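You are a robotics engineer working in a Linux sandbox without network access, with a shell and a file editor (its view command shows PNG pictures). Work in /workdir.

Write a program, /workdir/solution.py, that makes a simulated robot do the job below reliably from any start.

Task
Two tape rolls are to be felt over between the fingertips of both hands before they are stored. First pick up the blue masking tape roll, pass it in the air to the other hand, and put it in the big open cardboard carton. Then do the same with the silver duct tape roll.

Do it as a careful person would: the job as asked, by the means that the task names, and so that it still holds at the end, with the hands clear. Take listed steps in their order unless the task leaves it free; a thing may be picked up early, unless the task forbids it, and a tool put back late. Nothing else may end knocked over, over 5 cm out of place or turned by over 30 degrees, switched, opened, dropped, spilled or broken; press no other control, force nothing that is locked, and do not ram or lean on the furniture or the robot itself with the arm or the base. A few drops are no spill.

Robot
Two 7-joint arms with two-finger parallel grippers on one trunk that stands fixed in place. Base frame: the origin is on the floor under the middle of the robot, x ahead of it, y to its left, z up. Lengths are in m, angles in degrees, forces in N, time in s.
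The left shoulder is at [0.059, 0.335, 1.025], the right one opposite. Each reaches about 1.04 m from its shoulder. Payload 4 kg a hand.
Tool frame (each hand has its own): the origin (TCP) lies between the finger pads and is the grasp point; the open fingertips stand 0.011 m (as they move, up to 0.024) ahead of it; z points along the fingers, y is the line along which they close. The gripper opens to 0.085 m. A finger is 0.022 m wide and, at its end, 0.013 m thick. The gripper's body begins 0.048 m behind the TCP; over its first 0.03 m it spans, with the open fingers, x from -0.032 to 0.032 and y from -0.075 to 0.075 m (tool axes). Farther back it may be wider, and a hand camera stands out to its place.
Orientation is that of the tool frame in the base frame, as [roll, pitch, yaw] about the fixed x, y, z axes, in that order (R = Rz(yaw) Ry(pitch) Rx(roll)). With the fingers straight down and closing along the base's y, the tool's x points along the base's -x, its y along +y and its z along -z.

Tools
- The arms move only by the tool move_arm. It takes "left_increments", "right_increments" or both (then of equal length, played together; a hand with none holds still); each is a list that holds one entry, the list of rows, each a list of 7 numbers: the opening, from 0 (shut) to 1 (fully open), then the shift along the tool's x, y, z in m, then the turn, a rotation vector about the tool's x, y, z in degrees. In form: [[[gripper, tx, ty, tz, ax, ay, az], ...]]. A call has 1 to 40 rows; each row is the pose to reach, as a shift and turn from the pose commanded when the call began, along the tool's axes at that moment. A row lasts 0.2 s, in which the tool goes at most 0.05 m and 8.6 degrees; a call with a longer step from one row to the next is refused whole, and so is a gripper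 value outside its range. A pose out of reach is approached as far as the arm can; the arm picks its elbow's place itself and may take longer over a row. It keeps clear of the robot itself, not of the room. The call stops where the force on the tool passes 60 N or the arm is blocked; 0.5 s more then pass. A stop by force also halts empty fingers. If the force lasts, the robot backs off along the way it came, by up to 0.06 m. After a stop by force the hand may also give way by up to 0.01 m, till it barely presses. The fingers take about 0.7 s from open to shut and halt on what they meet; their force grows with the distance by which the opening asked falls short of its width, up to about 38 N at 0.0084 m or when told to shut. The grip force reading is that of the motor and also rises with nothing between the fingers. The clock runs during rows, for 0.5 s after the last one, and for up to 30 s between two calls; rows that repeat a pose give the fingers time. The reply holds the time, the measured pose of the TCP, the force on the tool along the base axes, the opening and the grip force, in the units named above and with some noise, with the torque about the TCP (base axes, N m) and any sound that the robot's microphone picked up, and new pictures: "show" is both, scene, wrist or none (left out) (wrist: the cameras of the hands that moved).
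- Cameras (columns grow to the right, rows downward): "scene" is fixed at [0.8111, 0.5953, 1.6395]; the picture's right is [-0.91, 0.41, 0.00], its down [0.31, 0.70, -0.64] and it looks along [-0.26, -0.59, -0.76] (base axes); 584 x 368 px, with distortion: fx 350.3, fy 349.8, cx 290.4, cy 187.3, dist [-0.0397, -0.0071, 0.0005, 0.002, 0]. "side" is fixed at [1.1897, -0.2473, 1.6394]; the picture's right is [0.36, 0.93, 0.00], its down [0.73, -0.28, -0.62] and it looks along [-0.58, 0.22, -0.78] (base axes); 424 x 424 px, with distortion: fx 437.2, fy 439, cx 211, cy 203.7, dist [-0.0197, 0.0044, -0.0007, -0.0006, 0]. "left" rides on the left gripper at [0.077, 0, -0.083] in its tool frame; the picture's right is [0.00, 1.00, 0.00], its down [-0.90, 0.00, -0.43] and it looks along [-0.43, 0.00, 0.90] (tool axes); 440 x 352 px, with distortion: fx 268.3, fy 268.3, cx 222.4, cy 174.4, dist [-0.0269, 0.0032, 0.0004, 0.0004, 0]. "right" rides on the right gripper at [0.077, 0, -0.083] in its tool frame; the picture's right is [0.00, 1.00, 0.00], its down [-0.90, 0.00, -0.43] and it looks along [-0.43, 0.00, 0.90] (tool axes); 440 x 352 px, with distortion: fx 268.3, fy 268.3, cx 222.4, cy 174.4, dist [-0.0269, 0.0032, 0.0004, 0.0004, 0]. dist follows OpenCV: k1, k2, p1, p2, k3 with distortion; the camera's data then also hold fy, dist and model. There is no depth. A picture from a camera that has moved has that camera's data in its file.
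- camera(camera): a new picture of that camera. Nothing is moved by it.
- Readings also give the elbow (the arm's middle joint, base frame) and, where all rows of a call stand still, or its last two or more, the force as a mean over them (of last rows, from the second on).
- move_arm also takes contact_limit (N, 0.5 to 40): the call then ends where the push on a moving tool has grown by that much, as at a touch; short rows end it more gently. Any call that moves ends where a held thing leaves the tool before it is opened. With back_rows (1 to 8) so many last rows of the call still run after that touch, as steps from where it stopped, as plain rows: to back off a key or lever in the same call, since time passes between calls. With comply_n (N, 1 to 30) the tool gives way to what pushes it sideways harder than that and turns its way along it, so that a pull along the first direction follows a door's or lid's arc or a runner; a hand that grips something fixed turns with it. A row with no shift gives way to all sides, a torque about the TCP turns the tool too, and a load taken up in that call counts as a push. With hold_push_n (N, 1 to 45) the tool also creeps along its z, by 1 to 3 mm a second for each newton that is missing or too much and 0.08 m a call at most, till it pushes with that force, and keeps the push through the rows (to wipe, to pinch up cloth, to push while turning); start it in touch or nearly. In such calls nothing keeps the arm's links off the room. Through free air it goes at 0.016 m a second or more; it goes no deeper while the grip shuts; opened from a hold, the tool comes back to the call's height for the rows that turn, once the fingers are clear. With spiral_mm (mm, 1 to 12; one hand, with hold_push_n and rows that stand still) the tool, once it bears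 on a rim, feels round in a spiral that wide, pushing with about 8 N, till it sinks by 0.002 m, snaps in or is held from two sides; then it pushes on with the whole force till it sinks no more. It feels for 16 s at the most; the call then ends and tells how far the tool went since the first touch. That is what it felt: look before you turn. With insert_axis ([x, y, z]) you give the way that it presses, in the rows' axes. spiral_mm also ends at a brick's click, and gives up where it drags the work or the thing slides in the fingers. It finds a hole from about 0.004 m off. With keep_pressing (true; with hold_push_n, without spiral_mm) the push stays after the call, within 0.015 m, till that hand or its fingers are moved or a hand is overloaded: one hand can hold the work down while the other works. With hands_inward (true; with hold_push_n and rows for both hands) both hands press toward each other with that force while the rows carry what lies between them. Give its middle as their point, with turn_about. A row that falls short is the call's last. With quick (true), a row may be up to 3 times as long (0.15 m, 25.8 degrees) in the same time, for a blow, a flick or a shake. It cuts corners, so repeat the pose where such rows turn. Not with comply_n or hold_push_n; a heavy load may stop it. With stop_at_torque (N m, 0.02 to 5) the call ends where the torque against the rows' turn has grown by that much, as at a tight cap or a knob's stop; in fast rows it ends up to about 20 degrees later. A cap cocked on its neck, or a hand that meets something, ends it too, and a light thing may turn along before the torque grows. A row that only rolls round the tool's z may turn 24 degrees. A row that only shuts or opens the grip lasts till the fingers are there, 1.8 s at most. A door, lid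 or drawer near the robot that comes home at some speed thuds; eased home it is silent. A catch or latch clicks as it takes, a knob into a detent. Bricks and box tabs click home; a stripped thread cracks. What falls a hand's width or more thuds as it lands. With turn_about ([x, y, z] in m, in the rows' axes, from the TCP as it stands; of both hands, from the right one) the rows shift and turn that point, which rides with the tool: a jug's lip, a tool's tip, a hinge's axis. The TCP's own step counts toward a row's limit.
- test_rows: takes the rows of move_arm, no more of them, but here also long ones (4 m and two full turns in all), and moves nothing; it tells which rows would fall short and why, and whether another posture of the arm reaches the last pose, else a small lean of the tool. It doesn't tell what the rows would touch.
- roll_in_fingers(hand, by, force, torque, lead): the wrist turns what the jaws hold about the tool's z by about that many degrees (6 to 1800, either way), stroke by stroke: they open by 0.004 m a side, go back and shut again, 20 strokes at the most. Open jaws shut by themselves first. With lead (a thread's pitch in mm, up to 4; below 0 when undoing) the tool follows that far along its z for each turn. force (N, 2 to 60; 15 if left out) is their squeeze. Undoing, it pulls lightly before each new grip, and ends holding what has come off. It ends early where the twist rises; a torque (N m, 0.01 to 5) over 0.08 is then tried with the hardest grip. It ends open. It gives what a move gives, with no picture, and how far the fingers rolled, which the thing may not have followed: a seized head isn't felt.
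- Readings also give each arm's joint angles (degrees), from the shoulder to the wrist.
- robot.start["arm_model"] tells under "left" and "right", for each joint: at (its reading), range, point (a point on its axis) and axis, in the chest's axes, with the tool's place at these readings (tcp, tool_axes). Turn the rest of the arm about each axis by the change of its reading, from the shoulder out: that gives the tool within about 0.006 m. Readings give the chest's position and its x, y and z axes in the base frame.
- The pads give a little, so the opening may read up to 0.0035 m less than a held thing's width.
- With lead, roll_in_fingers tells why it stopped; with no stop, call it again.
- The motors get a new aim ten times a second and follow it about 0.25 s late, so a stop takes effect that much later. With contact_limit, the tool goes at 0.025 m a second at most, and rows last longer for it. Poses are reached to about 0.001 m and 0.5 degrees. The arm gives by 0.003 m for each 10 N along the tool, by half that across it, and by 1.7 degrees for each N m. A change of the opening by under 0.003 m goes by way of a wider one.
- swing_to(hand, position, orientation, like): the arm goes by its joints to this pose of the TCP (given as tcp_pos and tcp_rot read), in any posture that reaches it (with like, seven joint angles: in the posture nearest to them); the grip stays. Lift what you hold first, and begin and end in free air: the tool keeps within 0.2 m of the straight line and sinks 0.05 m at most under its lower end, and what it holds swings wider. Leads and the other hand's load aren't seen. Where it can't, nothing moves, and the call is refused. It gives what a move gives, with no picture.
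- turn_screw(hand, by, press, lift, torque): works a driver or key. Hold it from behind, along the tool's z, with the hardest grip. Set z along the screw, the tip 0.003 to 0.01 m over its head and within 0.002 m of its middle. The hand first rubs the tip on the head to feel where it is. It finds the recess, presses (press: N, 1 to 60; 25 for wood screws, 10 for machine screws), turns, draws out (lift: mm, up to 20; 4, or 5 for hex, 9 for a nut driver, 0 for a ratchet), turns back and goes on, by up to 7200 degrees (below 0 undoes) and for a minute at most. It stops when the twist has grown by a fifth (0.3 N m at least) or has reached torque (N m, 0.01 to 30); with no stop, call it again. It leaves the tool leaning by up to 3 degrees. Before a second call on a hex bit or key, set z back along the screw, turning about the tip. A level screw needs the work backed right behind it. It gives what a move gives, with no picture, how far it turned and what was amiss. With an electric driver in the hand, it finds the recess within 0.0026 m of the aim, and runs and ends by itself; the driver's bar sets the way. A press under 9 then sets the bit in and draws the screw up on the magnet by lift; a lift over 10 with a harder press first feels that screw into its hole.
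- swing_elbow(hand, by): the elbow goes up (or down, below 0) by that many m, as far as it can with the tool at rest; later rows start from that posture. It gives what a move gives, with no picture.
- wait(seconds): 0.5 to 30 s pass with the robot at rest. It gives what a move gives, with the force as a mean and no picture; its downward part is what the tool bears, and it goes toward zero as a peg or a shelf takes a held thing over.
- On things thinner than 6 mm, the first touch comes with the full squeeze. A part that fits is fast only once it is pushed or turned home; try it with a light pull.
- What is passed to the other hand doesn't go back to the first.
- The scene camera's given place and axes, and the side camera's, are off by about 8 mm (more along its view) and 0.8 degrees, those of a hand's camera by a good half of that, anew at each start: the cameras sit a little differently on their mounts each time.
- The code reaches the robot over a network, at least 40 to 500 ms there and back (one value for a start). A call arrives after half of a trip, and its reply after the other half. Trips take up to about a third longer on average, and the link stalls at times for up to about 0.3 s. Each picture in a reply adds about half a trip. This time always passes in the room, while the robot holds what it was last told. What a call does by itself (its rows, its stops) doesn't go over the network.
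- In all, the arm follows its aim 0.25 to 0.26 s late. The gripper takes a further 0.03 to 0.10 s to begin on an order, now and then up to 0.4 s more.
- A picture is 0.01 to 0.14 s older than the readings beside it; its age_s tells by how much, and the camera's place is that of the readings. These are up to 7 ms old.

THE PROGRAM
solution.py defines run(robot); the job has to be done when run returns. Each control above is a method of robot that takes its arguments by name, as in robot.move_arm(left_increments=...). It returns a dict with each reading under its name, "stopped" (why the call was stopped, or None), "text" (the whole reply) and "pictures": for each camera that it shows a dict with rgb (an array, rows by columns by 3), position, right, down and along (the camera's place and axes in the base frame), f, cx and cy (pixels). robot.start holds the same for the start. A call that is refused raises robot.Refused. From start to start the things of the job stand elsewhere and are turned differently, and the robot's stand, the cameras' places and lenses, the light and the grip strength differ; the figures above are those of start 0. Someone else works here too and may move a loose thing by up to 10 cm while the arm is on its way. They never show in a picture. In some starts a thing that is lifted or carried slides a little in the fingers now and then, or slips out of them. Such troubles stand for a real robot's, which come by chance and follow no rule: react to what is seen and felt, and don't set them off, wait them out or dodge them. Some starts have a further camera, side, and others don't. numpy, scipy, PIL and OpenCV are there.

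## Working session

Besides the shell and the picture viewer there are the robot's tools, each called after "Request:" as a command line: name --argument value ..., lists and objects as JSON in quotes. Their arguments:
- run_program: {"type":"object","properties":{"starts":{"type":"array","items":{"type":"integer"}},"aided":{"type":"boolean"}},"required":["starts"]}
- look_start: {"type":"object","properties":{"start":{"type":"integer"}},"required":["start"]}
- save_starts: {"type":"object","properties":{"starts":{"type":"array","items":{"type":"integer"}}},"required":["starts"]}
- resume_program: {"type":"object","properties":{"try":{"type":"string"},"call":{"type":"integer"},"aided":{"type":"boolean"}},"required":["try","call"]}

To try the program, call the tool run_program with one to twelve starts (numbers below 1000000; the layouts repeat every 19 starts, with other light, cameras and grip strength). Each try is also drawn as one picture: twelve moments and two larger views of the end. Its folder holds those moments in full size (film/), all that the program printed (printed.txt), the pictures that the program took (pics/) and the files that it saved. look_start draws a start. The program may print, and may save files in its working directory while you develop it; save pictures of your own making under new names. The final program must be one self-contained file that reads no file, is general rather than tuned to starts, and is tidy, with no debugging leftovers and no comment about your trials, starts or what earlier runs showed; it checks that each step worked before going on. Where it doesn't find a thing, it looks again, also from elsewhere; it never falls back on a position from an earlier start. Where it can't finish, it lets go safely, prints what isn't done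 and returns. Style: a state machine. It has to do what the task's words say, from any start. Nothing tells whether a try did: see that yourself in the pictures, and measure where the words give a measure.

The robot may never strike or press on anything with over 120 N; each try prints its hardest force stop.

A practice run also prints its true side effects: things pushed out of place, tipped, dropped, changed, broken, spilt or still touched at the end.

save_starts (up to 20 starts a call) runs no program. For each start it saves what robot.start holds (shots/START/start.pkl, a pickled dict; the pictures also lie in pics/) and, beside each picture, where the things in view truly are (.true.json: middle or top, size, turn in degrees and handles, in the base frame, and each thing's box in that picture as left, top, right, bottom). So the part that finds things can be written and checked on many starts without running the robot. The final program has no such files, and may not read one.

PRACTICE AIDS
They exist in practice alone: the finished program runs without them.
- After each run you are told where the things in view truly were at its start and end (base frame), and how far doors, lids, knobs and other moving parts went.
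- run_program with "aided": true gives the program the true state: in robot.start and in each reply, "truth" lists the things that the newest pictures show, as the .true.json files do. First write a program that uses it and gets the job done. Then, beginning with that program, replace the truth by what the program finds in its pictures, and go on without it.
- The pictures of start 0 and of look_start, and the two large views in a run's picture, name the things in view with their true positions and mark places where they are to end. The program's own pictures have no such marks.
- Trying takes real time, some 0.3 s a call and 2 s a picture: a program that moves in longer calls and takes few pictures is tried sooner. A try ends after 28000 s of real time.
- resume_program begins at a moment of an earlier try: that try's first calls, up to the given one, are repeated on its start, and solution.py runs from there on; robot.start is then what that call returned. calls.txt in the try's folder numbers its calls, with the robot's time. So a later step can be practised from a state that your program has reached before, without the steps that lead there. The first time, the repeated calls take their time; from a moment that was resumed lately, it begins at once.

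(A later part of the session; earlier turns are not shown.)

```bash
cd /workdir; cat dev/build.sh; cat dev/p4_body.py
```

```text
#!/bin/bash
cd /workdir; cat dev/p[0-9]_*.py > solution.py; [ "$1" = dev ] && cat dev/tail.py >> solution.py; python -c "import ast;ast.parse(open('solution.py').read())" && wc -l solution.py


# -------------------------------------------------------------------- the robot

ELBOW_UP = [0.0, 15.0, -10.0, 90.0, 0.0, 50.0, 30.0]      # joint angles of the usual posture
TOUCH = 4.5                                               # N


class Setback(Exception):
    """A step didn't go as planned."""


class NotFound(Setback):
    """A whole search was in vain."""

    def __init__(self, name):
        super().__init__(f"the {name} is nowhere to be seen")


class Arm:
    """An arm with its hand: where it is, what it holds, and its moves."""

    def __init__(self, body, name):
        self.body, self.name = body, name
        self.reach = Reach(body.robot.start, name)
        self.opening = 1.0
        self.load = None                        # the held roll, in the tool frame
        self.way_out = None                     # the pose in free air from which it entered a tight place

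    def _reading(self, what):
        return self.body.readings[f"{self.name}_{what}"]

    @property
    def pose(self):
        return Pose(np.array(self._reading("tcp_pos"), float),
                    Rotation.from_euler("xyz", self._reading("tcp_rot"), degrees=True).as_matrix())

    @property
    def width(self):
        return float(self._reading("gripper_width"))

    @property
    def has_usual_posture(self):
        joints = self._reading("joint angles")
        return abs(joints[0]) < 90 and joints[1] > -10

    def _rows(self, poses):
        here = self.pose
        rows = [[self.opening, *here.to_own(pose.p), *Rotation.from_matrix(here.R.T @ pose.R).as_rotvec(degrees=True)]
                for pose in poses]
        return {f"{self.name}_increments": [np.array(rows, float).tolist()]}

    def can_reach(self, goals):
        """Whether the robot itself finds these poses in reach, one after the other."""
        poses = []
        for start, goal in zip([self.pose] + goals, goals):
            count = int(self.reach.turn(start, goal) // 40) + 1
            poses += self.reach.path(start, goal, np.arange(1, count + 1) / count)
        return "every row is in reach" in self.body.robot.test_rows(**self._rows(poses))["text"].lower()

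    def _go(self, goal, step, eased, **options):
        """Runs the rows to a pose, in as many calls as it takes. Tells why it was stopped, if it was."""
        start = self.pose
        steps = max(np.linalg.norm(goal.p - start.p) / step, self.reach.turn(start, goal) / min(7.0, 250 * step), 1.0)
        legs = int(np.ceil(steps / 22))
        for end in self.reach.path(start, goal, np.arange(1, legs + 1) / legs):
            count = int(np.ceil(steps / legs * (1.5 if eased else 1.0))) + 1
            shares = np.arange(1, count + 1) / count
            poses = self.reach.path(self.pose, end, shares ** 2 * (3 - 2 * shares) if eased else shares)
            stopped = self.body.call("move_arm", **self._rows(poses), **options)
            if stopped:
                return stopped
        return None

    def _check_arrival(self, goal, stopped, tolerance):
        if stopped:
            raise Setback(f"the {self.name} arm was stopped: {stopped}")
        if np.linalg.norm(goal.p - self.pose.p) > tolerance or self.reach.turn(self.pose, goal) > 600 * tolerance:
            raise Setback(f"the {self.name} arm fell short of its aim")

    def move(self, goal, tolerance=0.02):
        """Goes straight through free air."""
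        self._check_arrival(goal, self._go(goal, 0.028 if self.load else 0.04, True), tolerance)

    def creep(self, goal):
        """Goes straight and slowly, and stops at any touch."""
        self._check_arrival(goal, self._go(goal, 0.008, False, contact_limit=TOUCH), 0.006)

    def touch_down(self, depth):
        """Sinks very slowly, by this much at the most. Tells whether it met something."""
        return self._go(self.pose.shifted(-depth * UP), 0.0015, False, contact_limit=TOUCH) is not None

    def swing(self, goal):
        """Goes to a pose by its joints, into the usual posture."""
        self.body.call("swing_to", hand=self.name, position=goal.p.tolist(), like=ELBOW_UP,
                       orientation=Rotation.from_matrix(goal.R).as_euler("xyz", degrees=True).tolist())

    def set_fingers(self, opening):
        self.opening = opening
        self.body.call("move_arm", **{f"{self.name}_increments": [[[opening] + [0.0] * 6] * 4]})

    def grasp(self, ring):
        self.set_fingers(0.0)
        if not WALL_WIDTHS[0] < self.width < WALL_WIDTHS[1]:
            raise Setback(f"the {self.name} fingers didn't close on the roll's wall")
        self.load = ring.seen_from(self.pose)

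    def let_go(self):
        self.load = None
        self.set_fingers(OPENING)

    def back_out(self):
        """Leaves a tight place by the way it came."""
        if self.way_out is not None:
            self.move(self.way_out, tolerance=0.05)
            self.way_out = None


class Body:
    """The robot: its newest readings, its arms and its cameras."""

    def __init__(self, robot):
        self.robot, self.readings = robot, robot.start
        self.left, self.right = Arm(self, "left"), Arm(self, "right")
        self.arms = (self.left, self.right)
        pictures = robot.start["pictures"]
        self.fixed_cameras = [name for name in pictures if name not in ("left", "right")]
        self.calibrations = {name: Calibration(colour_cast(picture)) for name, picture in pictures.items()}

    def other(self, arm):
        return self.right if arm is self.left else self.left

    def call(self, tool, **arguments):
        """Calls one of the robot's tools and checks the grips. Tells why it was stopped, if it was."""
        self.readings = getattr(self.robot, tool)(**arguments)
        for arm in self.arms:
            if arm.load and arm.width < WALL_WIDTHS[0] / 2:
                arm.load = None
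                raise Setback(f"the roll slipped out of the {arm.name} hand")
        return self.readings["stopped"]

    def calibrate(self, arm, picture):
        """Finds where a hand's camera truly sits. Tells whether that worked."""
        error = mount_error(picture, arm.pose, arm.width)
        if error is not None:
            self.calibrations[arm.name] = Calibration(self.calibrations[arm.name].cast, error)
        return error is not None

    def picture(self, camera):
        return self.robot.camera(camera=camera)["pictures"][camera]

    def look(self, camera):
        view = View(self.picture(camera), self.calibrations[camera])
        for arm in self.arms:
            view.hide_hand(arm.pose, arm.width)
        return view

    def look_from_outside(self):
        return [self.look(camera) for camera in self.fixed_cameras]
```

```bash
cd /workdir; cat dev/p5_job.py
```

```text
# ---------------------------------------------------------------------- the job

class State(Enum):
    PREPARE = auto()        # calibrate the cameras and raise both hands over the table
    SURVEY = auto()         # find the table's level, the rolls and the carton
    FIND_ROLL = auto()      # find the roll whose turn it is
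    PICK = auto()           # pinch its wall and lift it
    PRESENT = auto()        # hold it out in the air with the left hand
    TAKE = auto()           # pinch its other side with the right hand
    HAND_OFF = auto()       # let go of it with the left hand
    CARRY = auto()          # bring it over its place in the carton
    LOWER = auto()          # set it down there and let go
    VERIFY = auto()         # see that it lies in the carton
    RECOVER = auto()        # after a setback: back out, and go on by what the hands hold
    PUT_BACK = auto()       # lay a held roll on the table
    FINISH = auto()         # clear the hands and report
    DONE = auto()


class Job:
    """The state machine. Each state is the method of its name, and gives the next state."""

    SETBACKS_PER_ROLL = 12
    TABLE_LEVELS = np.arange(0.6, 0.9, 0.02)

    def __init__(self, robot):
        self.body = Body(robot)
        self.left, self.right = self.body.arms
        self.scene = Scene()
        self.to_do = [MASKING_TAPE, DUCT_TAPE]
        self.passed = False                     # the roll whose turn it is has been in the right hand alone
        self.setbacks = 0
        self.failed_takes = 0
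        self.giving_up = False
        self.placing = None

    def run(self):
        state = State.PREPARE
        while state is not State.DONE:
            try:
                state = getattr(self, state.name.lower())()
            except (Setback, self.body.robot.Refused) as setback:
                print(f"{state.name}: {setback}")
                self.setbacks += self.SETBACKS_PER_ROLL // 2 if isinstance(setback, NotFound) else 1
                self.giving_up |= self.setbacks > self.SETBACKS_PER_ROLL
                state = State.RECOVER if self.setbacks <= 2 * self.SETBACKS_PER_ROLL else State.DONE
        self.report()

    def report(self):
        for roll in self.to_do:
            passed = self.passed and roll is self.roll
            print(f"Not done: the {roll.name} " + ("was passed but isn't known to be in the carton." if passed else
                                                   "is neither passed nor in the carton."))
        if not self.to_do:
            print("Done: both rolls were passed from hand to hand and are in the carton.")

    @property
    def roll(self):
        return self.to_do[0]

    @property
    def picker(self):
        """A roll that was passed doesn't go back to the first hand."""
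        return self.right if self.passed else self.left

    # ---- moving about

    def travel(self, arm, goal):
        """Takes a hand to a pose, clear of the table, the known things and the other hand."""
        other = self.body.other(arm)
        floor = (self.scene.level or max(self.TABLE_LEVELS)) + CLUTTER_HEIGHT
        things = self.scene.things() + ([other.load.carried_by(other.pose)] if other.load else [])
        shape = np.vstack([COARSE_HAND, arm.load.outline()]) if arm.load else COARSE_HAND

        def gaps(pose):
            points = pose.to_base(shape)
            return np.min([points[:, 2] - floor, hand_distance(points, other.pose, other.width),
                           *(thing.distance(points) for thing in things)], axis=1)

        route = plan_route(arm.reach, arm.pose, goal, gaps, keep_low=arm.load is not None)
        if route is None:
            raise Setback(f"there is no clear way for the {arm.name} hand")
        for pose in route:
            if np.linalg.norm(pose.p - arm.pose.p) > 0.003 or arm.reach.turn(arm.pose, pose) > 2:
                arm.move(pose, tolerance=0.02 if pose is goal else 0.06)

    def rest(self, arm):
        self.travel(arm, arm.reach.rest())

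    def first_in_reach(self, arm, options, poses_of, what):
        """The first of these plans whose poses the robot confirms to be in reach."""
        for option in options[:8]:
            if arm.can_reach(poses_of(option)):
                return option
        raise Setback(f"the {arm.name} hand has no way to {what}")

    def look_at(self, arm, point, distance=0.42, lean=20.0, turn=0.0):
        """The hand camera's view of a point, from the shoulder's side or turned from there; None if out of reach."""
        way = point - arm.reach.shoulder
        goal = plan_lookout(arm.reach, point, distance, lean, np.degrees(np.arctan2(way[1], way[0])) + turn)
        if goal is None:
            return None
        if self.scene.carton:
            goal = goal.shifted(max(self.scene.carton.rim + 0.1 - goal.p[2], 0.0) * UP)
        self.travel(arm, goal)
        return self.body.look(arm.name)

    def search_views(self, arm, level):
        """The hand camera's views of all that is in its reach on a level, the nearest first, from three sides."""
        spots = grid_around((*WORK_MIDDLE, level), (0.0, 0.5, 0.0), (1.0, 0.25, 1.0))
        nearest = np.argsort(np.abs(spots[:, 1] - arm.reach.shoulder[1]))[:4]
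        for turn, spot in product((0.0, 45.0, -45.0), spots[nearest]):
            view = self.look_at(arm, spot, distance=0.48, lean=25.0, turn=turn)
            if view:
                yield view

    # ---- finding things

    def spot_ring(self, view):
        return (find_flat_ring(view, self.roll, [self.scene.level]) or
                find_tipped_ring(view, self.roll, self.scene.level))

    def note_flat_rings(self, view, rolls, levels):
        for roll in rolls:
            ring = find_flat_ring(view, roll, levels)
            if ring:
                self.scene.rings[roll] = ring

    def ring_views(self, arm):
        """Views in which to seek the roll: where it was last, where the fixed cameras show it, everywhere."""
        last = self.scene.rings.get(self.roll)
        if last:
            yield self.look_at(arm, last.middle)
        self.rest(arm)
        for hint in filter(None, map(self.spot_ring, self.body.look_from_outside())):
            for lean, turn in ((20.0, 0.0), (45.0, 0.0), (45.0, 55.0), (45.0, -55.0)):
                yield self.look_at(arm, hint.middle, lean=lean, turn=turn)
        yield from self.search_views(arm, self.scene.level)

    def locate_ring(self, arm):
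        """Finds the roll with this hand's camera and notes it, with what lies around it."""
        for view in filter(None, self.ring_views(arm)):
            ring = self.spot_ring(view)
            if ring:
                self.scene.rings[self.roll] = ring
                self.note_flat_rings(view, self.to_do[1:], [self.scene.level])
                self.scene.note_clutter(view)
                return ring
        self.scene.rings.pop(self.roll, None)
        raise NotFound(self.roll.name)

    def note_carton(self, carton):
        """Notes the carton, the same way round as before and with what it holds, and the level it stands on."""
        old = self.scene.carton
        if old:
            if carton.pose.R[:, 0] @ old.pose.R[:, 0] < 0:
                carton = Carton(Pose(carton.pose.p, about_z(180.0) @ carton.pose.R))
            for roll, ring in self.scene.rings.items():
                if old.holds(ring):
                    self.scene.rings[roll] = ring.seen_from(old.pose).carried_by(carton.pose)
        self.scene.carton, self.scene.level = carton, carton.pose.p[2]

    def locate_carton(self):
        """Finds the carton roughly with the fixed cameras, then closely with that of the right hand."""
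        level, arm = self.scene.level, self.right
        outside_views = self.body.look_from_outside()
        hints = [guess.pose.p + CARTON_HEIGHT * UP for guess in carton_guesses(outside_views, level)[:1]]
        close_views = (self.look_at(arm, hint, distance=0.38, turn=turn) for hint in hints for turn in (0.0, 45.0))
        for view in chain(filter(None, close_views), self.search_views(arm, level + 0.06)):
            self.hide_load(arm, view)
            carton = find_carton(view, carton_guesses([view, *outside_views], level))
            if carton:
                self.note_carton(carton)
                return view
        raise NotFound("carton")

    def ring_is_in_carton(self):
        """Looks into the carton, and notes the roll if it is there."""
        view = self.locate_carton()
        ring = find_ring_in_carton(view, self.roll, self.scene.carton)
        if ring:
            self.scene.rings[self.roll] = ring
        return ring is not None

    def carton_is_in_place(self, view):
        carton = find_carton_again(view, self.scene.carton)
        if carton:
            self.note_carton(carton)
        return carton is not None

    def check_load(self, arm):
        """Looks how the roll sits in the hand. Gives the view, with the roll masked out."""
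        view = self.body.look(arm.name)
        ring = find_held_ring(view, arm.pose, arm.load.carried_by(arm.pose))
        if ring:
            arm.load = ring.seen_from(arm.pose)
        else:
            self.body.call("wait", seconds=0.5)
        self.hide_load(arm, view)
        return view

    @staticmethod
    def hide_load(arm, view):
        if arm.load:
            view.hide(arm.load.carried_by(arm.pose).outline(), margin=6)

    # ---- gripping and setting down

    def see_again(self, arm, ring, tolerance):
        """The roll as the hand's camera shows it now, which has to be about where it was."""
        seen = find_ring_again(self.body.look(arm.name), ring)
        if seen is None or np.linalg.norm(seen.middle - ring.middle) > tolerance:
            raise Setback(f"the {self.roll.name} isn't seen where it was")
        return seen if seen.tilt > 4 else Ring(seen.roll, seen.middle, UP)

    def close_in(self, arm, ring, grip, tolerances):
        """Brings the open fingers round the roll's wall, looking before each step. Gives the roll as last seen."""
        arm.opening = OPENING
        self.travel(arm, grip.pose(ring).backed(STANDOFF))
        arm.way_out = arm.pose
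        for standoff, tolerance in zip((0.055, 0.0), tolerances):
            ring = self.see_again(arm, ring, tolerance)
            arm.creep(grip.pose(ring).backed(standoff))
        return ring

    def set_down(self, arm, goal):
        """Lowers the held roll till it is borne, lets go, and draws the hand out."""
        arm.creep(goal.shifted(0.014 * UP))
        if not arm.touch_down(0.028):
            raise Setback("the roll met nothing to stand on")
        self.scene.rings[self.roll] = Ring(self.roll, arm.load.carried_by(arm.pose).middle, UP)
        arm.let_go()
        arm.back_out()

    def stored(self):
        return [ring for roll, ring in self.scene.rings.items() if roll not in self.to_do]

    def placings(self, load):
        return plan_placings(self.right.reach, self.scene.carton, load, self.stored(), len(self.to_do) > 1)

    def side_worth(self):
        """For each side on which the roll may sit in the hand, how well it can then be set into the carton."""
        flat, worth = Ring(self.roll, np.zeros(3), UP), {}
        for side in (1, -1):
            placings = self.placings(flat.seen_from(Grip(0.0, 30.0, side, 0.024).pose(flat)))
            worth[side] = placings[0].worth if placings else -0.05
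        return worth

    def over_rim(self, goal, load, height):
        return goal.shifted((self.scene.carton.rim + height - load.carried_by(goal).lowest) * UP)

    # ---- the states

    def prepare(self):
        calibrated = {arm: self.body.calibrate(arm, self.body.robot.start["pictures"][arm.name])
                      for arm in self.body.arms}
        for arm in self.body.arms:
            if not arm.has_usual_posture:
                arm.swing(arm.reach.rest())
            self.rest(arm)
            if not calibrated[arm]:
                self.body.calibrate(arm, self.body.picture(arm.name))
        return State.SURVEY

    def survey(self):
        for view in self.search_views(self.left, np.mean(self.TABLE_LEVELS)):
            self.note_flat_rings(view, self.to_do, self.TABLE_LEVELS)
            if self.scene.rings:
                break
        else:
            raise NotFound(self.roll.name)
        self.scene.level = np.mean([ring.middle[2] - roll.height / 2 for roll, ring in self.scene.rings.items()])
        self.rest(self.left)
        self.scene.note_clutter(self.locate_carton())
        self.scene.note_clutter(view)
        self.rest(self.right)
        return State.FIND_ROLL

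    def find_roll(self):
        if self.passed and self.ring_is_in_carton():
            return State.VERIFY
        self.locate_ring(self.picker)
        return State.PICK

    def pick(self):
        arm = self.picker
        picks = plan_picks(arm.reach, self.scene, self.scene.rings[self.roll],
                           30.0 if self.passed else 35.0, self.side_worth())
        grip, ring = self.first_in_reach(arm, picks, lambda pick: closing_in(pick[0].pose(pick[1]))[::-1],
                                         "grip the roll")
        ring = self.close_in(arm, ring, grip, (0.025, 0.012))
        arm.grasp(self.see_again(arm, ring, 0.007))
        del self.scene.rings[self.roll]
        arm.way_out = arm.pose.shifted(CARRY_HEIGHT * UP)
        arm.back_out()
        return State.CARRY if self.passed else State.PRESENT

    def present(self):
        arm = self.left
        self.check_load(arm)
        meetings = plan_meetings(arm.reach, self.right.reach, self.scene, arm.load, arm.load.carried_by(arm.pose).middle)
        self.travel(arm, self.first_in_reach(arm, meetings, lambda pose: [pose], "hold the roll out"))
        self.check_load(arm)
        return State.TAKE

    def take(self):
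        self.failed_takes += 1
        ring = self.left.load.carried_by(self.left.pose)
        grip = self.first_in_reach(self.right, plan_takes(self.right.reach, self.scene, self.left.pose, self.left.load),
                                   lambda grip: closing_in(grip.pose(ring))[::-1], "take the roll")
        self.right.grasp(self.close_in(self.right, ring, grip, (0.012, 0.008)))
        self.failed_takes = 0
        return State.HAND_OFF

    def hand_off(self):
        self.right.way_out = None
        self.left.way_out = self.left.pose.backed(STANDOFF)
        self.left.let_go()
        self.passed = True
        self.left.back_out()
        self.rest(self.left)
        return State.CARRY

    def carry(self):
        arm = self.right
        self.check_load(arm)

        def poses(placing):
            goal = placing.pose(self.scene.carton, arm.load)
            return [self.over_rim(goal, arm.load, RIM_HEIGHT), goal]

        self.placing = self.first_in_reach(arm, self.placings(arm.load), poses, "set the roll into the carton")
        self.travel(arm, poses(self.placing)[0])
        return State.LOWER

    def lower(self):
        arm, planned = self.right, self.right.load
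        arm.way_out = arm.pose
        for height in (0.015, None):
            view = self.check_load(arm)
            if not self.carton_is_in_place(view):
                arm.back_out()
                self.locate_carton()
                raise Setback("the carton wasn't seen where it had been")
            if np.linalg.norm(arm.load.outline() - planned.outline(), axis=1).max() > 0.006:
                raise Setback("the roll has shifted in the fingers")
            goal = self.placing.pose(self.scene.carton, arm.load)
            if height is not None:
                arm.creep(self.over_rim(goal, arm.load, height))
        arm.way_out = self.over_rim(goal, arm.load, RIM_HEIGHT)
        self.set_down(arm, goal)
        return State.VERIFY

    def verify(self):
        if not self.ring_is_in_carton():
            raise Setback(f"the {self.roll.name} isn't seen in the carton")
        print(f"The {self.roll.name} was passed and is in the carton.")
        self.to_do.pop(0)
        self.passed, self.setbacks = False, 0
        self.rest(self.right)
        return State.FIND_ROLL if self.to_do else State.FINISH

    def recover(self):
        self.body.call("wait", seconds=1.0)
        if self.left.load and self.right.load:
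            return State.HAND_OFF
        for arm in (self.right, self.left):
            if not arm.load and arm.opening < OPENING:
                arm.let_go()
            arm.back_out()
        self.passed |= self.right.load is not None
        holder = next((arm for arm in self.body.arms if arm.load), None)
        if holder and (self.giving_up or self.failed_takes >= 3):
            return State.PUT_BACK
        if self.giving_up or not self.to_do:
            return State.FINISH
        if self.scene.carton is None:
            return State.PREPARE
        self.rest(self.body.other(holder or self.picker))
        if holder:
            return State.CARRY if self.passed else State.PRESENT
        return State.FIND_ROLL

    def put_back(self):
        arm = self.right if self.right.load else self.left
        self.failed_takes = 0
        self.rest(self.body.other(arm))
        self.check_load(arm)
        goal = self.first_in_reach(arm, plan_put_backs(arm.reach, self.scene, arm.load, arm.pose),
                                   lambda pose: [pose.shifted(CARRY_HEIGHT * UP), pose], "lay the roll down")
        self.travel(arm, goal.shifted(CARRY_HEIGHT * UP))
        arm.way_out = arm.pose
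        self.set_down(arm, goal)
        return State.FINISH if self.giving_up else State.FIND_ROLL

    def finish(self):
        for arm in self.body.arms:
            self.rest(arm)
        return State.DONE


def run(robot):
    Job(robot).run()
```

```bash
cd /workdir; cat dev/p3_planning.py
```

```text
# -------------------------------------------------------------------- planning

OPENING = 0.55                                  # to go round a roll's wall, and to let go of it
WALL_WIDTHS = (0.012, 0.029)                    # between the pads when they hold a roll's wall
STANDOFF = 0.13                                 # from where the fingers close in on a roll
CARRY_HEIGHT = 0.09                             # of a roll's underside over the table
RIM_HEIGHT = 0.045                              # of a roll's underside over the carton's rim
CLUTTER_HEIGHT = 0.035                          # taken for the unknown things on the table
TRAVEL_ROOM = 0.03                              # kept from everything in free moves
OPEN_HAND = hand_points(OPENING * FULL_OPENING, 0.012)
COARSE_HAND = hand_points(OPENING * FULL_OPENING, 0.04)


class Reach:
    """What an arm can reach, judged by the lengths in the robot's own model of it."""

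    def __init__(self, start, name):
        model = start["arm_model"][name]
        joints = np.array(model["point"], float)
        self.shoulder = np.array(start["chest position"]) + joints[1] @ np.array(start["chest axes"])
        self.upper_arm = np.linalg.norm(joints[3] - joints[1])
        self.forearm = np.linalg.norm(joints[5] - joints[3])
        self.hand = np.linalg.norm(model["tcp"] - joints[5])
        self.wrist_range = model["range"][5][1]
        self.easy_heading = -35.0 * np.sign(self.shoulder[1])

    def heading(self, axes):
        """The tool's heading, counted so that the last joint never has to pass its stop."""
        heading = np.degrees(np.arctan2(axes[0, 1], -axes[1, 1]))
        return self.easy_heading + (heading - self.easy_heading + 180.0) % 360.0 - 180.0

    def margin(self, pose):
        """How far within reach the pose is; its place may be many places. A degree counts as 2 mm."""
        line = pose.p - self.hand * pose.R[:, 2] - self.shoulder
        span = np.linalg.norm(line, axis=-1)
        way = unit(line)
        cosine = np.clip((span ** 2 + self.forearm ** 2 - self.upper_arm ** 2) / (2 * span * self.forearm), -1, 1)
        forearm = cosine[..., None] * way - np.sqrt(1 - cosine ** 2)[..., None] * unit(UP - way[..., 2:] * way)
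        bend = np.degrees(np.arccos(np.clip(forearm @ pose.R[:, 2], -1, 1)))
        turn = abs(self.heading(pose.R) - self.easy_heading)
        joints = 0.002 * np.minimum(self.wrist_range - 4.0 - bend, 145.0 - turn)
        return np.minimum(np.minimum(self.upper_arm + self.forearm - 0.018 - span, span - 0.3), joints)

    def _turns(self, start, goal):
        first, last = self.heading(start.R), self.heading(goal.R)
        rest = about_z(-first) @ start.R
        return first, last, rest, Rotation.from_matrix(rest.T @ about_z(-last) @ goal.R).as_rotvec()

    def turn(self, start, goal):
        """By how many degrees the tool turns on its path, at the most."""
        first, last, _, tilt = self._turns(start, goal)
        return abs(last - first) + np.degrees(np.linalg.norm(tilt))

    def path(self, start, goal, shares):
        """The poses at these shares of the way."""
        first, last, rest, tilt = self._turns(start, goal)
        return [Pose(start.p + (goal.p - start.p) * share,
                     about_z(first + (last - first) * share) @ rest @ Rotation.from_rotvec(tilt * share).as_matrix())
                for share in shares]

    def rest(self):
        """A pose high up and well to the arm's own side, out of the other's way."""
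        return Pose(self.shoulder + (0.38, 0.22 * np.sign(self.shoulder[1]), 0.07), leaning(0.0, 25.0))


class Scene:
    """What is known of the table and the things on it."""

    def __init__(self):
        self.level = None
        self.carton = None
        self.rings = {}
        self.spots = grid_around(WORK_MIDDLE, WORK_REACH, (0.005, 0.005))
        self.cluttered = np.zeros(len(self.spots), bool)

    def things(self, but=None):
        """The resting rolls and the carton, as far as they are known."""
        return [ring for roll, ring in self.rings.items() if roll != but] + ([self.carton] if self.carton else [])

    def clearance(self, points, but=None):
        """From each point to the nearest of these things."""
        return np.min([thing.distance(points) for thing in self.things(but)], axis=0)

    def note_clutter(self, view):
        """Marks where the table isn't bare, leaving out the known things."""
        for thing in self.things():
            view.hide(thing.outline(), margin=6)
        spots = np.column_stack([self.spots, np.full(len(self.spots), self.level)])
        pixels = view.project(spots)
        seen = view.sees(pixels)
        self.cluttered[seen] = sample(view.bare, pixels)[seen] < 0.5
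        self.cluttered[self.clearance(spots) < 0.01] = False

    def clutter(self):
        """A tree of the cluttered spots, which is never empty."""
        return cKDTree(np.vstack([self.spots[self.cluttered], (10.0, 10.0)]))


@dataclass(frozen=True)
class Grip:
    """A pinch on a roll's wall with one finger in the bore, given as if the roll lay flat."""
    heading: float
    lean: float
    side: int                                   # along the tool's y, on which the roll's middle lies
    depth: float                                # of the pads' lowest corner under the roll's face

    def pose(self, ring):
        roll, frame, lean = ring.roll, tipped_to(ring.axis), np.radians(self.lean)
        axes = frame @ leaning(self.heading, self.lean)
        corner = fingertip(roll.outer - roll.bore) * np.cos(lean) + PAD_HALF_WIDTH * np.sin(lean)
        wall = (roll.outer + roll.bore) / 2 - 0.001
        return Pose(ring.middle + ring.axis * (roll.height / 2 + corner - self.depth) -
                    0.005 * frame @ about_z(self.heading)[:, 0] - self.side * wall * axes[:, 1], axes)


def closing_in(pose):
    return [pose.backed(distance) for distance in (0.0, 0.025, 0.06, STANDOFF)]


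def over_origin(load, axes):
    """The hand's pose, with these axes, in which the held roll stands on the origin."""
    ring = load.carried_by(Pose(np.zeros(3), axes))
    return Pose(-np.array([*ring.middle[:2], ring.lowest]), axes)


def best_first(options):
    return [option for _, option in sorted(options, key=lambda scored: -scored[0])]


def plan_picks(reach, scene, ring, lean, side_worth):
    """The grips on a resting roll, each with the roll's face that it comes from, the best first."""
    upright = ring.tilt > 60
    faces = [ring, ring.facing(-ring.axis)] if upright else [ring]
    leans = (45.0, 55.0) if upright else (lean, lean + 10.0)
    depth, clutter, options = min(0.026, ring.roll.height - 0.0035), scene.clutter(), []
    for face, heading, tried_lean, side in product(faces, range(-180, 180, 10), leans, (1, -1)):
        grip = Grip(heading, tried_lean, side, depth)
        poses = closing_in(grip.pose(face))
        margin = min(reach.margin(pose) for pose in poses + [poses[0].shifted(CARRY_HEIGHT * UP)])
        if margin < 0:
            continue
        points = np.vstack([pose.to_base(OPEN_HAND) for pose in poses])
        room, heights = scene.clearance(points, but=ring.roll).min(), points[:, 2] - scene.level
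        if room > 0.004 and heights.min() > -0.001:
            bare = clutter.query(points[heights < CLUTTER_HEIGHT, :2])[0].min(initial=1.0)
            turn = abs(reach.heading(poses[0].R) - 1.5 * reach.easy_heading)
            options.append((1.5 * min(room, 0.03) + min(bare, 0.02) + min(heights.min(), 0.02) + min(margin, 0.03) +
                            side_worth[side] - 0.00004 * turn - 0.0008 * (tried_lean - lean), (grip, face)))
    return best_first(options)


def taking_grip(load, heading, lean=30.0):
    """The other hand's grip on a held roll."""
    return Grip(heading, lean, int(np.sign(load.middle[1])), min(0.026, load.roll.height - 0.001))


def bare_spots(scene, near):
    """Spots on the table around this point, and their worth: the barer and the nearer, the better."""
    spots = grid_around((*near[:2], scene.level), (0.2, 0.4, 0.0), (0.02, 0.02, 1.0))
    bare = np.minimum(scene.clutter().query(spots[:, :2])[0], scene.clearance(spots))
    return spots, 0.5 * np.minimum(bare, 0.14) - 0.04 * np.linalg.norm(spots[:, :2] - near[:2], axis=1)


def plan_put_backs(reach, scene, load, hand):
    """The poses in which to lay a held roll on the table, the best first."""
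    spots, worth = bare_spots(scene, load.carried_by(hand).middle)
    options = []
    for turn in (0.0, -40.0, 40.0):
        pose = over_origin(load, leaning(reach.easy_heading + turn, np.clip(level_lean(load), 0.0, 55.0)))
        for i in np.flatnonzero(reach.margin(pose.shifted(spots)) > 0.02):
            if scene.clearance(pose.to_base(COARSE_HAND) + spots[i]).min() > 0.03:
                options.append((worth[i], pose.shifted(spots[i])))
    return best_first(options)


def plan_meetings(giver, taker, scene, load, near):
    """The poses in which to hold a roll out to the other hand, over bare table, the best first."""
    roll = load.roll
    height = scene.level + CARRY_HEIGHT + roll.height / 2
    spots, worth = bare_spots(scene, near)
    spots[:, 2] = height
    options = []
    for heading in np.arange(-135.0, -44.0, 15.0):
        axes = leaning(heading, np.clip(level_lean(load), 25.0, 55.0))
        holding = Pose(-axes @ load.middle, axes)
        taking = closing_in(taking_grip(load, heading + 180.0).pose(Ring(roll, np.zeros(3), UP)))
        margin = np.min([giver.margin(pose.shifted(spots)) for pose in (holding, holding.backed(STANDOFF))] +
                        [taker.margin(pose.shifted(spots)) for pose in taking], axis=0)
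        points = np.vstack([pose.to_base(COARSE_HAND) for pose in [holding] + taking])
        points = points[points[:, 2] + height < scene.carton.rim + 0.05]
        for i in np.flatnonzero(margin > 0):
            room = scene.clearance(points + spots[i]).min()
            if room > 0.015:
                options.append((worth[i] + min(margin[i], 0.025) + min(room, 0.05) - 0.00005 * abs(heading + 90),
                                holding.shifted(spots[i])))
    return best_first(options)


def plan_takes(taker, scene, holding, load):
    """The grips with which to take a roll from the hand that holds it, the best first."""
    ring = load.carried_by(holding)
    fingers = tipped_to(ring.axis).T @ holding.R[:, 2]
    opposite = np.degrees(np.arctan2(-fingers[1], -fingers[0]))
    shut_hand, options = hand_points(WALL_WIDTHS[1], 0.012), []
    for turn, lean in product(range(-20, 21, 5), (20.0, 25.0, 30.0, 35.0, 40.0)):
        grip = taking_grip(load, opposite + turn, lean)
        poses = closing_in(grip.pose(ring))
        margin = min(taker.margin(pose) for pose in poses)
        points = np.vstack([pose.to_base(OPEN_HAND) for pose in poses])
        if margin < -0.005 or scene.clearance(points).min() < 0.008:
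            continue
        gap = min(hand_distance(points[:2 * len(OPEN_HAND)], holding, WALL_WIDTHS[1]).min(),
                  hand_distance(poses[0].to_base(shut_hand), holding, OPENING * FULL_OPENING).min())
        if gap > 0.003:
            options.append((min(gap, 0.01) + 0.2 * min(margin, 0.02) - 0.0001 * lean - 0.00005 * abs(turn), grip))
    return best_first(options)


@dataclass(frozen=True)
class Placing:
    """Where and how a roll is to be set down, in the carton's own frame."""
    spot: np.ndarray                            # under the roll's middle, on what is to bear it
    axes: np.ndarray
    worth: float

    def pose(self, carton, load):
        return over_origin(load, carton.pose.R @ self.axes).shifted(carton.pose.to_base(self.spot))


def plan_placings(reach, carton, load, stored, more_to_come):
    """The ways to set a held roll down in the carton, beside or else on what is stored, the best first."""
    spots = grid_around((0.0, 0.0, CARTON_FLOOR), (0.075, 0.04, 0.0), (0.005, 0.005, 1.0))
    if more_to_come:
        spots = spots[np.abs(spots[:, 0]) > 0.06]
    apart, costs = np.ones(len(spots)), np.zeros(len(spots))
    stored = [ring.seen_from(carton.pose) for ring in stored]
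    for ring in stored:
        on_top = (np.linalg.norm(spots[:, :2] - ring.middle[:2], axis=1) < 0.025) & (ring.tilt < 15)
        gaps = cKDTree(ring.outline()[:, :2]).query(spots[:, :2])[0] - load.roll.outer
        spots[on_top, 2] = ring.outline()[:, 2].max()
        costs[on_top] = 0.02
        apart = np.minimum(apart, np.where(on_top, 1.0, gaps))
    options = []
    for heading, tilt in product(np.arange(0.0, 360.0, 7.5), (0.0, 8.0, 16.0)):
        axes = leaning(heading, np.clip(level_lean(load) - tilt, 0.0, 50.0))
        hand = over_origin(load, axes)
        low = Pose(carton.pose.to_base(spots + hand.p), carton.pose.R @ axes)
        margin = np.minimum(reach.margin(low), reach.margin(low.shifted((CARTON_HEIGHT + RIM_HEIGHT - 0.01) * UP)))
        points = hand.to_base(np.vstack([OPEN_HAND, load.outline()]))
        points = points[points[:, 2] < CARTON_HEIGHT + 0.005]
        room = np.minimum(CARTON_INSIDE - spots[:, :2] - points[:, :2].max(axis=0),
                          CARTON_INSIDE + spots[:, :2] + points[:, :2].min(axis=0)).min(axis=1)
        room = np.minimum(room, apart + 0.003)
        fingers = hand.to_base(OPEN_HAND[OPEN_HAND[:, 2] > 0])
        for other in stored:
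            room = np.minimum(room, np.where(costs > 0, 1.0, other.distance(fingers + spots[:, None]).min(axis=1)))
        worth = np.minimum(room, 0.025) + 0.3 * np.minimum(margin, 0.025) - costs - 0.0006 * load.carried_by(hand).tilt
        worth[(margin < 0) | (room < 0.003)] = -np.inf
        best = worth.argmax()
        if np.isfinite(worth[best]):
            options.append((worth[best], Placing(spots[best], axes, worth[best])))
    return best_first(options)


def plan_lookout(reach, point, distance, lean, heading):
    """A pose from which the hand's camera sees the point above the fingers, as near this heading as may be."""
    for tried_lean, turn in product((lean, lean + 15.0, lean + 30.0), (0, -20, 20, -45, 45)):
        axes = leaning(heading + turn, tried_lean)
        pose = Pose(point - axes @ (CAMERA_PLACE + distance * CAMERA_SIGHT), axes)
        if reach.margin(pose) > 0.005:
            return pose
    return None


def plan_route(reach, start, goal, gaps, keep_low):
    """Poses to pass through on a clear way, or None; gaps(pose) tells the room to each obstacle.

    Where the straight way is blocked, the hand goes level for a share of the way, then up and over.
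    With keep_low that share is as large as can be, so that a roll that slips out doesn't fall far.
    """
    ends = [(pose.p[:2], gaps(pose) - 0.003) for pose in (start, goal)]

    def has_room(pose):
        close_to_ends = np.min([room + 0.2 * np.linalg.norm(pose.p[:2] - place) for place, room in ends], axis=0)
        return np.all(gaps(pose) > np.minimum(close_to_ends, TRAVEL_ROOM))

    def is_clear(a, b):
        steps = int(max(np.linalg.norm(b.p - a.p) / 0.025, reach.turn(a, b) / 8.0)) + 2
        return all(map(has_room, reach.path(a, b, np.linspace(0.0, 1.0, steps))))

    if not (keep_low and goal.p[2] > start.p[2] + 0.05) and is_clear(start, goal):
        return [goal]
    detours = [pose.shifted((start.p[2] - pose.p[2]) * UP) for pose in reach.path(start, goal, np.arange(0.1, 0.9, 0.1))]
    detours = [start] + [pose for pose in detours if reach.margin(pose) > 0.005 and is_clear(start, pose)]
    for aside, rise in product(detours[::-1] if keep_low else detours, np.arange(0.03, 0.4, 0.03)):
        level = min(start.p[2], goal.p[2]) + rise
        first, last = (pose.shifted(max(level - pose.p[2], 0.0) * UP) for pose in (aside, goal))
        if is_clear(first, last) and is_clear(aside, first) and is_clear(last, goal):
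            return [aside, first, last, goal]
    return None
```

```bash
cd /workdir; cat dev/p1_geometry.py; ls shots; ls
```

```text
from dataclasses import dataclass
from enum import Enum, auto
from itertools import chain, product

import cv2
import numpy as np
from scipy.optimize import least_squares
from scipy.spatial import cKDTree
from scipy.spatial.transform import Rotation

UP = np.array([0.0, 0.0, 1.0])


# ------------------------------------------------------------------ the things

@dataclass(frozen=True)
class Roll:
    """A kind of tape roll: its outer radius, the radii of its card core, and its height."""
    name: str
    blue: bool
    outer: float
    core: float
    bore: float
    height: float


MASKING_TAPE = Roll("blue masking tape roll", True, 0.056, 0.041, 0.038, 0.025)
DUCT_TAPE = Roll("silver duct tape roll", False, 0.0575, 0.041, 0.038, 0.048)

CARTON_INSIDE = np.array([0.1355, 0.1005])      # half length and half width
CARTON_WALL = 0.007                             # with the flap that hangs down outside it
CARTON_RIM = CARTON_INSIDE + CARTON_WALL
CARTON_FLAPS = np.array([0.163, 0.128])
CARTON_HEIGHT = 0.15
CARTON_FLOOR = 0.006

WORK_MIDDLE = (0.7, 0.0)                        # the area in which things are looked for
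WORK_REACH = (0.35, 0.8)


def unit(v):
    return v / np.linalg.norm(v, axis=-1, keepdims=True)


def ramp(values, zero, one):
    """Rises evenly from 0 to 1 between these two values."""
    return np.clip((values - zero) / (one - zero), 0.0, 1.0)


def about_z(degrees):
    return Rotation.from_euler("z", degrees, degrees=True).as_matrix()


def tipped_to(axis):
    """The smallest rotation that takes the vertical to this axis."""
    hinge = np.cross(UP, axis)
    sine = np.linalg.norm(hinge)
    if sine < 1e-9:
        return np.eye(3)
    return Rotation.from_rotvec(hinge / sine * np.arctan2(sine, axis[2])).as_matrix()


def angle_between(a, b):
    return float(np.degrees(np.arccos(np.clip(a @ b, -1.0, 1.0))))


def circle(count):
    angle = np.linspace(0.0, 2.0 * np.pi, count, endpoint=False)
    return np.column_stack([np.cos(angle), np.sin(angle), np.zeros(count)])


def grid_around(middle, reach, step):
    """All points of a regular grid; reach and step are given for each dimension."""
    lines = [m + s * np.arange(-round(r / s), round(r / s) + 1) for m, r, s in zip(middle, reach, step)]
    return np.stack(np.meshgrid(*lines, indexing="ij"), axis=-1).reshape(-1, len(lines))


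@dataclass(frozen=True)
class Pose:
    """A place and an orientation."""
    p: np.ndarray
    R: np.ndarray

    def to_base(self, points):
        return points @ self.R.T + self.p

    def to_own(self, points):
        return (points - self.p) @ self.R

    def shifted(self, by):
        return Pose(self.p + by, self.R)

    def backed(self, distance):
        return self.shifted(-distance * self.R[:, 2])


@dataclass(frozen=True)
class Ring:
    """Where a roll is: its middle, and the axis that leaves its upper face."""
    roll: Roll
    middle: np.ndarray
    axis: np.ndarray

    @property
    def tilt(self):
        return angle_between(self.axis, UP)

    @property
    def lowest(self):
        return float(self.outline()[:, 2].min())

    def outline(self):
        rim = circle(32) @ tipped_to(self.axis).T * self.roll.outer + self.middle
        half = self.axis * self.roll.height / 2
        return np.vstack([rim + half, rim - half])

    def facing(self, way):
        """The same roll, with the face that looks this way taken as its upper one."""
        return self if self.axis @ way >= 0 else Ring(self.roll, self.middle, -self.axis)

    def seen_from(self, pose):
        return Ring(self.roll, pose.to_own(self.middle), self.axis @ pose.R)

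    def carried_by(self, pose):
        return Ring(self.roll, pose.to_base(self.middle), pose.R @ self.axis)

    def distance(self, points):
        """From each point to the roll, taken as a solid cylinder."""
        offset = points - self.middle
        along = offset @ self.axis
        across = np.linalg.norm(offset - along[..., None] * self.axis, axis=-1)
        return outside(across - self.roll.outer, np.abs(along) - self.roll.height / 2)


@dataclass(frozen=True)
class Carton:
    """Where the carton is: the middle of its foot, with its length along the pose's x."""
    pose: Pose

    @property
    def rim(self):
        return self.pose.p[2] + CARTON_HEIGHT

    @property
    def floor(self):
        return self.pose.p[2] + CARTON_FLOOR

    def distance(self, points):
        """From each point to the carton, taken as a solid block with its flaps."""
        own = self.pose.to_own(points)
        over = np.abs(own[..., :2]) - CARTON_FLAPS
        return outside(outside(over[..., 0], over[..., 1]), own[..., 2] - CARTON_HEIGHT)

    def outline(self):
        corners = grid_around((0.0, 0.0, 0.5), (1.0, 1.0, 0.5), (1.0, 1.0, 0.5))
        return self.pose.to_base(corners * (*CARTON_FLAPS, CARTON_HEIGHT))

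    def shift_from(self, other):
        """How far any part of it lies from that of the other, at the most."""
        return float(cKDTree(other.outline()).query(self.outline())[0].max())

    def holds(self, ring):
        own = self.pose.to_own(ring.middle)
        return bool(np.all(np.abs(own[:2]) < CARTON_INSIDE) and own[2] < CARTON_HEIGHT - 0.03)


def outside(a, b):
    """The signed distance to a body from those to two of its faces that stand at right angles."""
    return np.hypot(np.maximum(a, 0.0), np.maximum(b, 0.0)) + np.minimum(np.maximum(a, b), 0.0)


# -------------------------------------------------------------------- the hand

FULL_OPENING = 0.085
PAD_HALF_WIDTH = 0.011
PAD_RUBBER = 0.0013
PAD_THICKNESS = 0.0071
PAD_LENGTH = 0.0375
CAMERA_PLACE = np.array([0.077, 0.0, -0.083])
CAMERA_SIGHT = unit(np.array([-0.27, 0.0, 0.96]))    # passes just above the fingers


def fingertip(width):
    """How far the fingertips stand ahead of the TCP at this opening."""
    return np.sqrt(0.057 ** 2 - (width / 2 - 0.006) ** 2) - 0.0329


def hand_blocks(width):
    """The hand as blocks in the tool frame, each as its ranges in x, y and z."""
    y, tip = width / 2, fingertip(width)
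    finger = [((-0.011, 0.011), (y, y + 0.013), (tip - 0.038, tip)),
              ((-0.016, 0.016), (y, y + 0.016), (tip - 0.054, tip - 0.038)),
              ((-0.008, 0.008), (y, y + 0.033), (tip - 0.060, tip - 0.042)),
              ((-0.020, 0.020), (y / 2, y + 0.016), (-0.080, tip - 0.046)),
              ((-0.014, 0.014), (0.060, 0.077), (-0.095, -0.035))]
    body = [((-0.030, 0.030), (-0.020, 0.020), (-0.105, -0.048)),
            ((-0.030, 0.030), (-0.042, 0.042), (-0.105, -0.075)),
            ((-0.055, -0.030), (-0.020, 0.020), (-0.120, -0.085)),
            ((0.040, 0.100), (-0.014, 0.014), (-0.120, -0.083)),
            ((0.030, 0.080), (-0.047, 0.047), (-0.165, -0.143)),
            ((-0.039, 0.039), (-0.018, 0.018), (-0.300, -0.100)),
            ((-0.018, 0.018), (-0.039, 0.039), (-0.300, -0.100)),
            ((-0.029, 0.029), (-0.029, 0.029), (-0.300, -0.100))]
    return finger + [(x, (-b, -a), z) for x, (a, b), z in finger] + body


def block_points(block, spacing):
    """Points on a block's surface."""
    lines = [np.linspace(a, b, int(np.ceil((b - a) / spacing)) + 1) for a, b in block]
    grid = np.stack(np.meshgrid(*lines, indexing="ij"), axis=-1)
    surface = np.ones(grid.shape[:3], bool)
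    surface[1:-1, 1:-1, 1:-1] = False
    return grid[surface]


def hand_points(width, spacing=0.02):
    return np.vstack([block_points(block, spacing) for block in hand_blocks(width)])


def hand_distance(points, pose, width):
    """From each point to a hand."""
    ranges = np.array(hand_blocks(width))
    own = pose.to_own(points)[..., None, :]
    over = np.abs(own - ranges.mean(axis=2)) - np.ptp(ranges, axis=2) / 2
    return outside(outside(over[..., 0], over[..., 1]), over[..., 2]).min(axis=-1)


def leaning(heading, lean):
    """The tool's axes when the fingers lean from straight down toward a heading, with the camera on top."""
    cos, sin = np.cos(np.radians(lean)), np.sin(np.radians(lean))
    return about_z(heading) @ np.array([[cos, 0.0, sin], [0.0, -1.0, 0.0], [sin, 0.0, -cos]])


def level_lean(load):
    """The lean at which a held roll lies level."""
    return float(np.degrees(np.arctan2(load.axis[0], -load.axis[2])))
0
1
10
11
111
12
13
14
15
16
17
18
2
3
4
5
6
7
8
9
dev
pics
runs
shots
solution.py
start0
view
```

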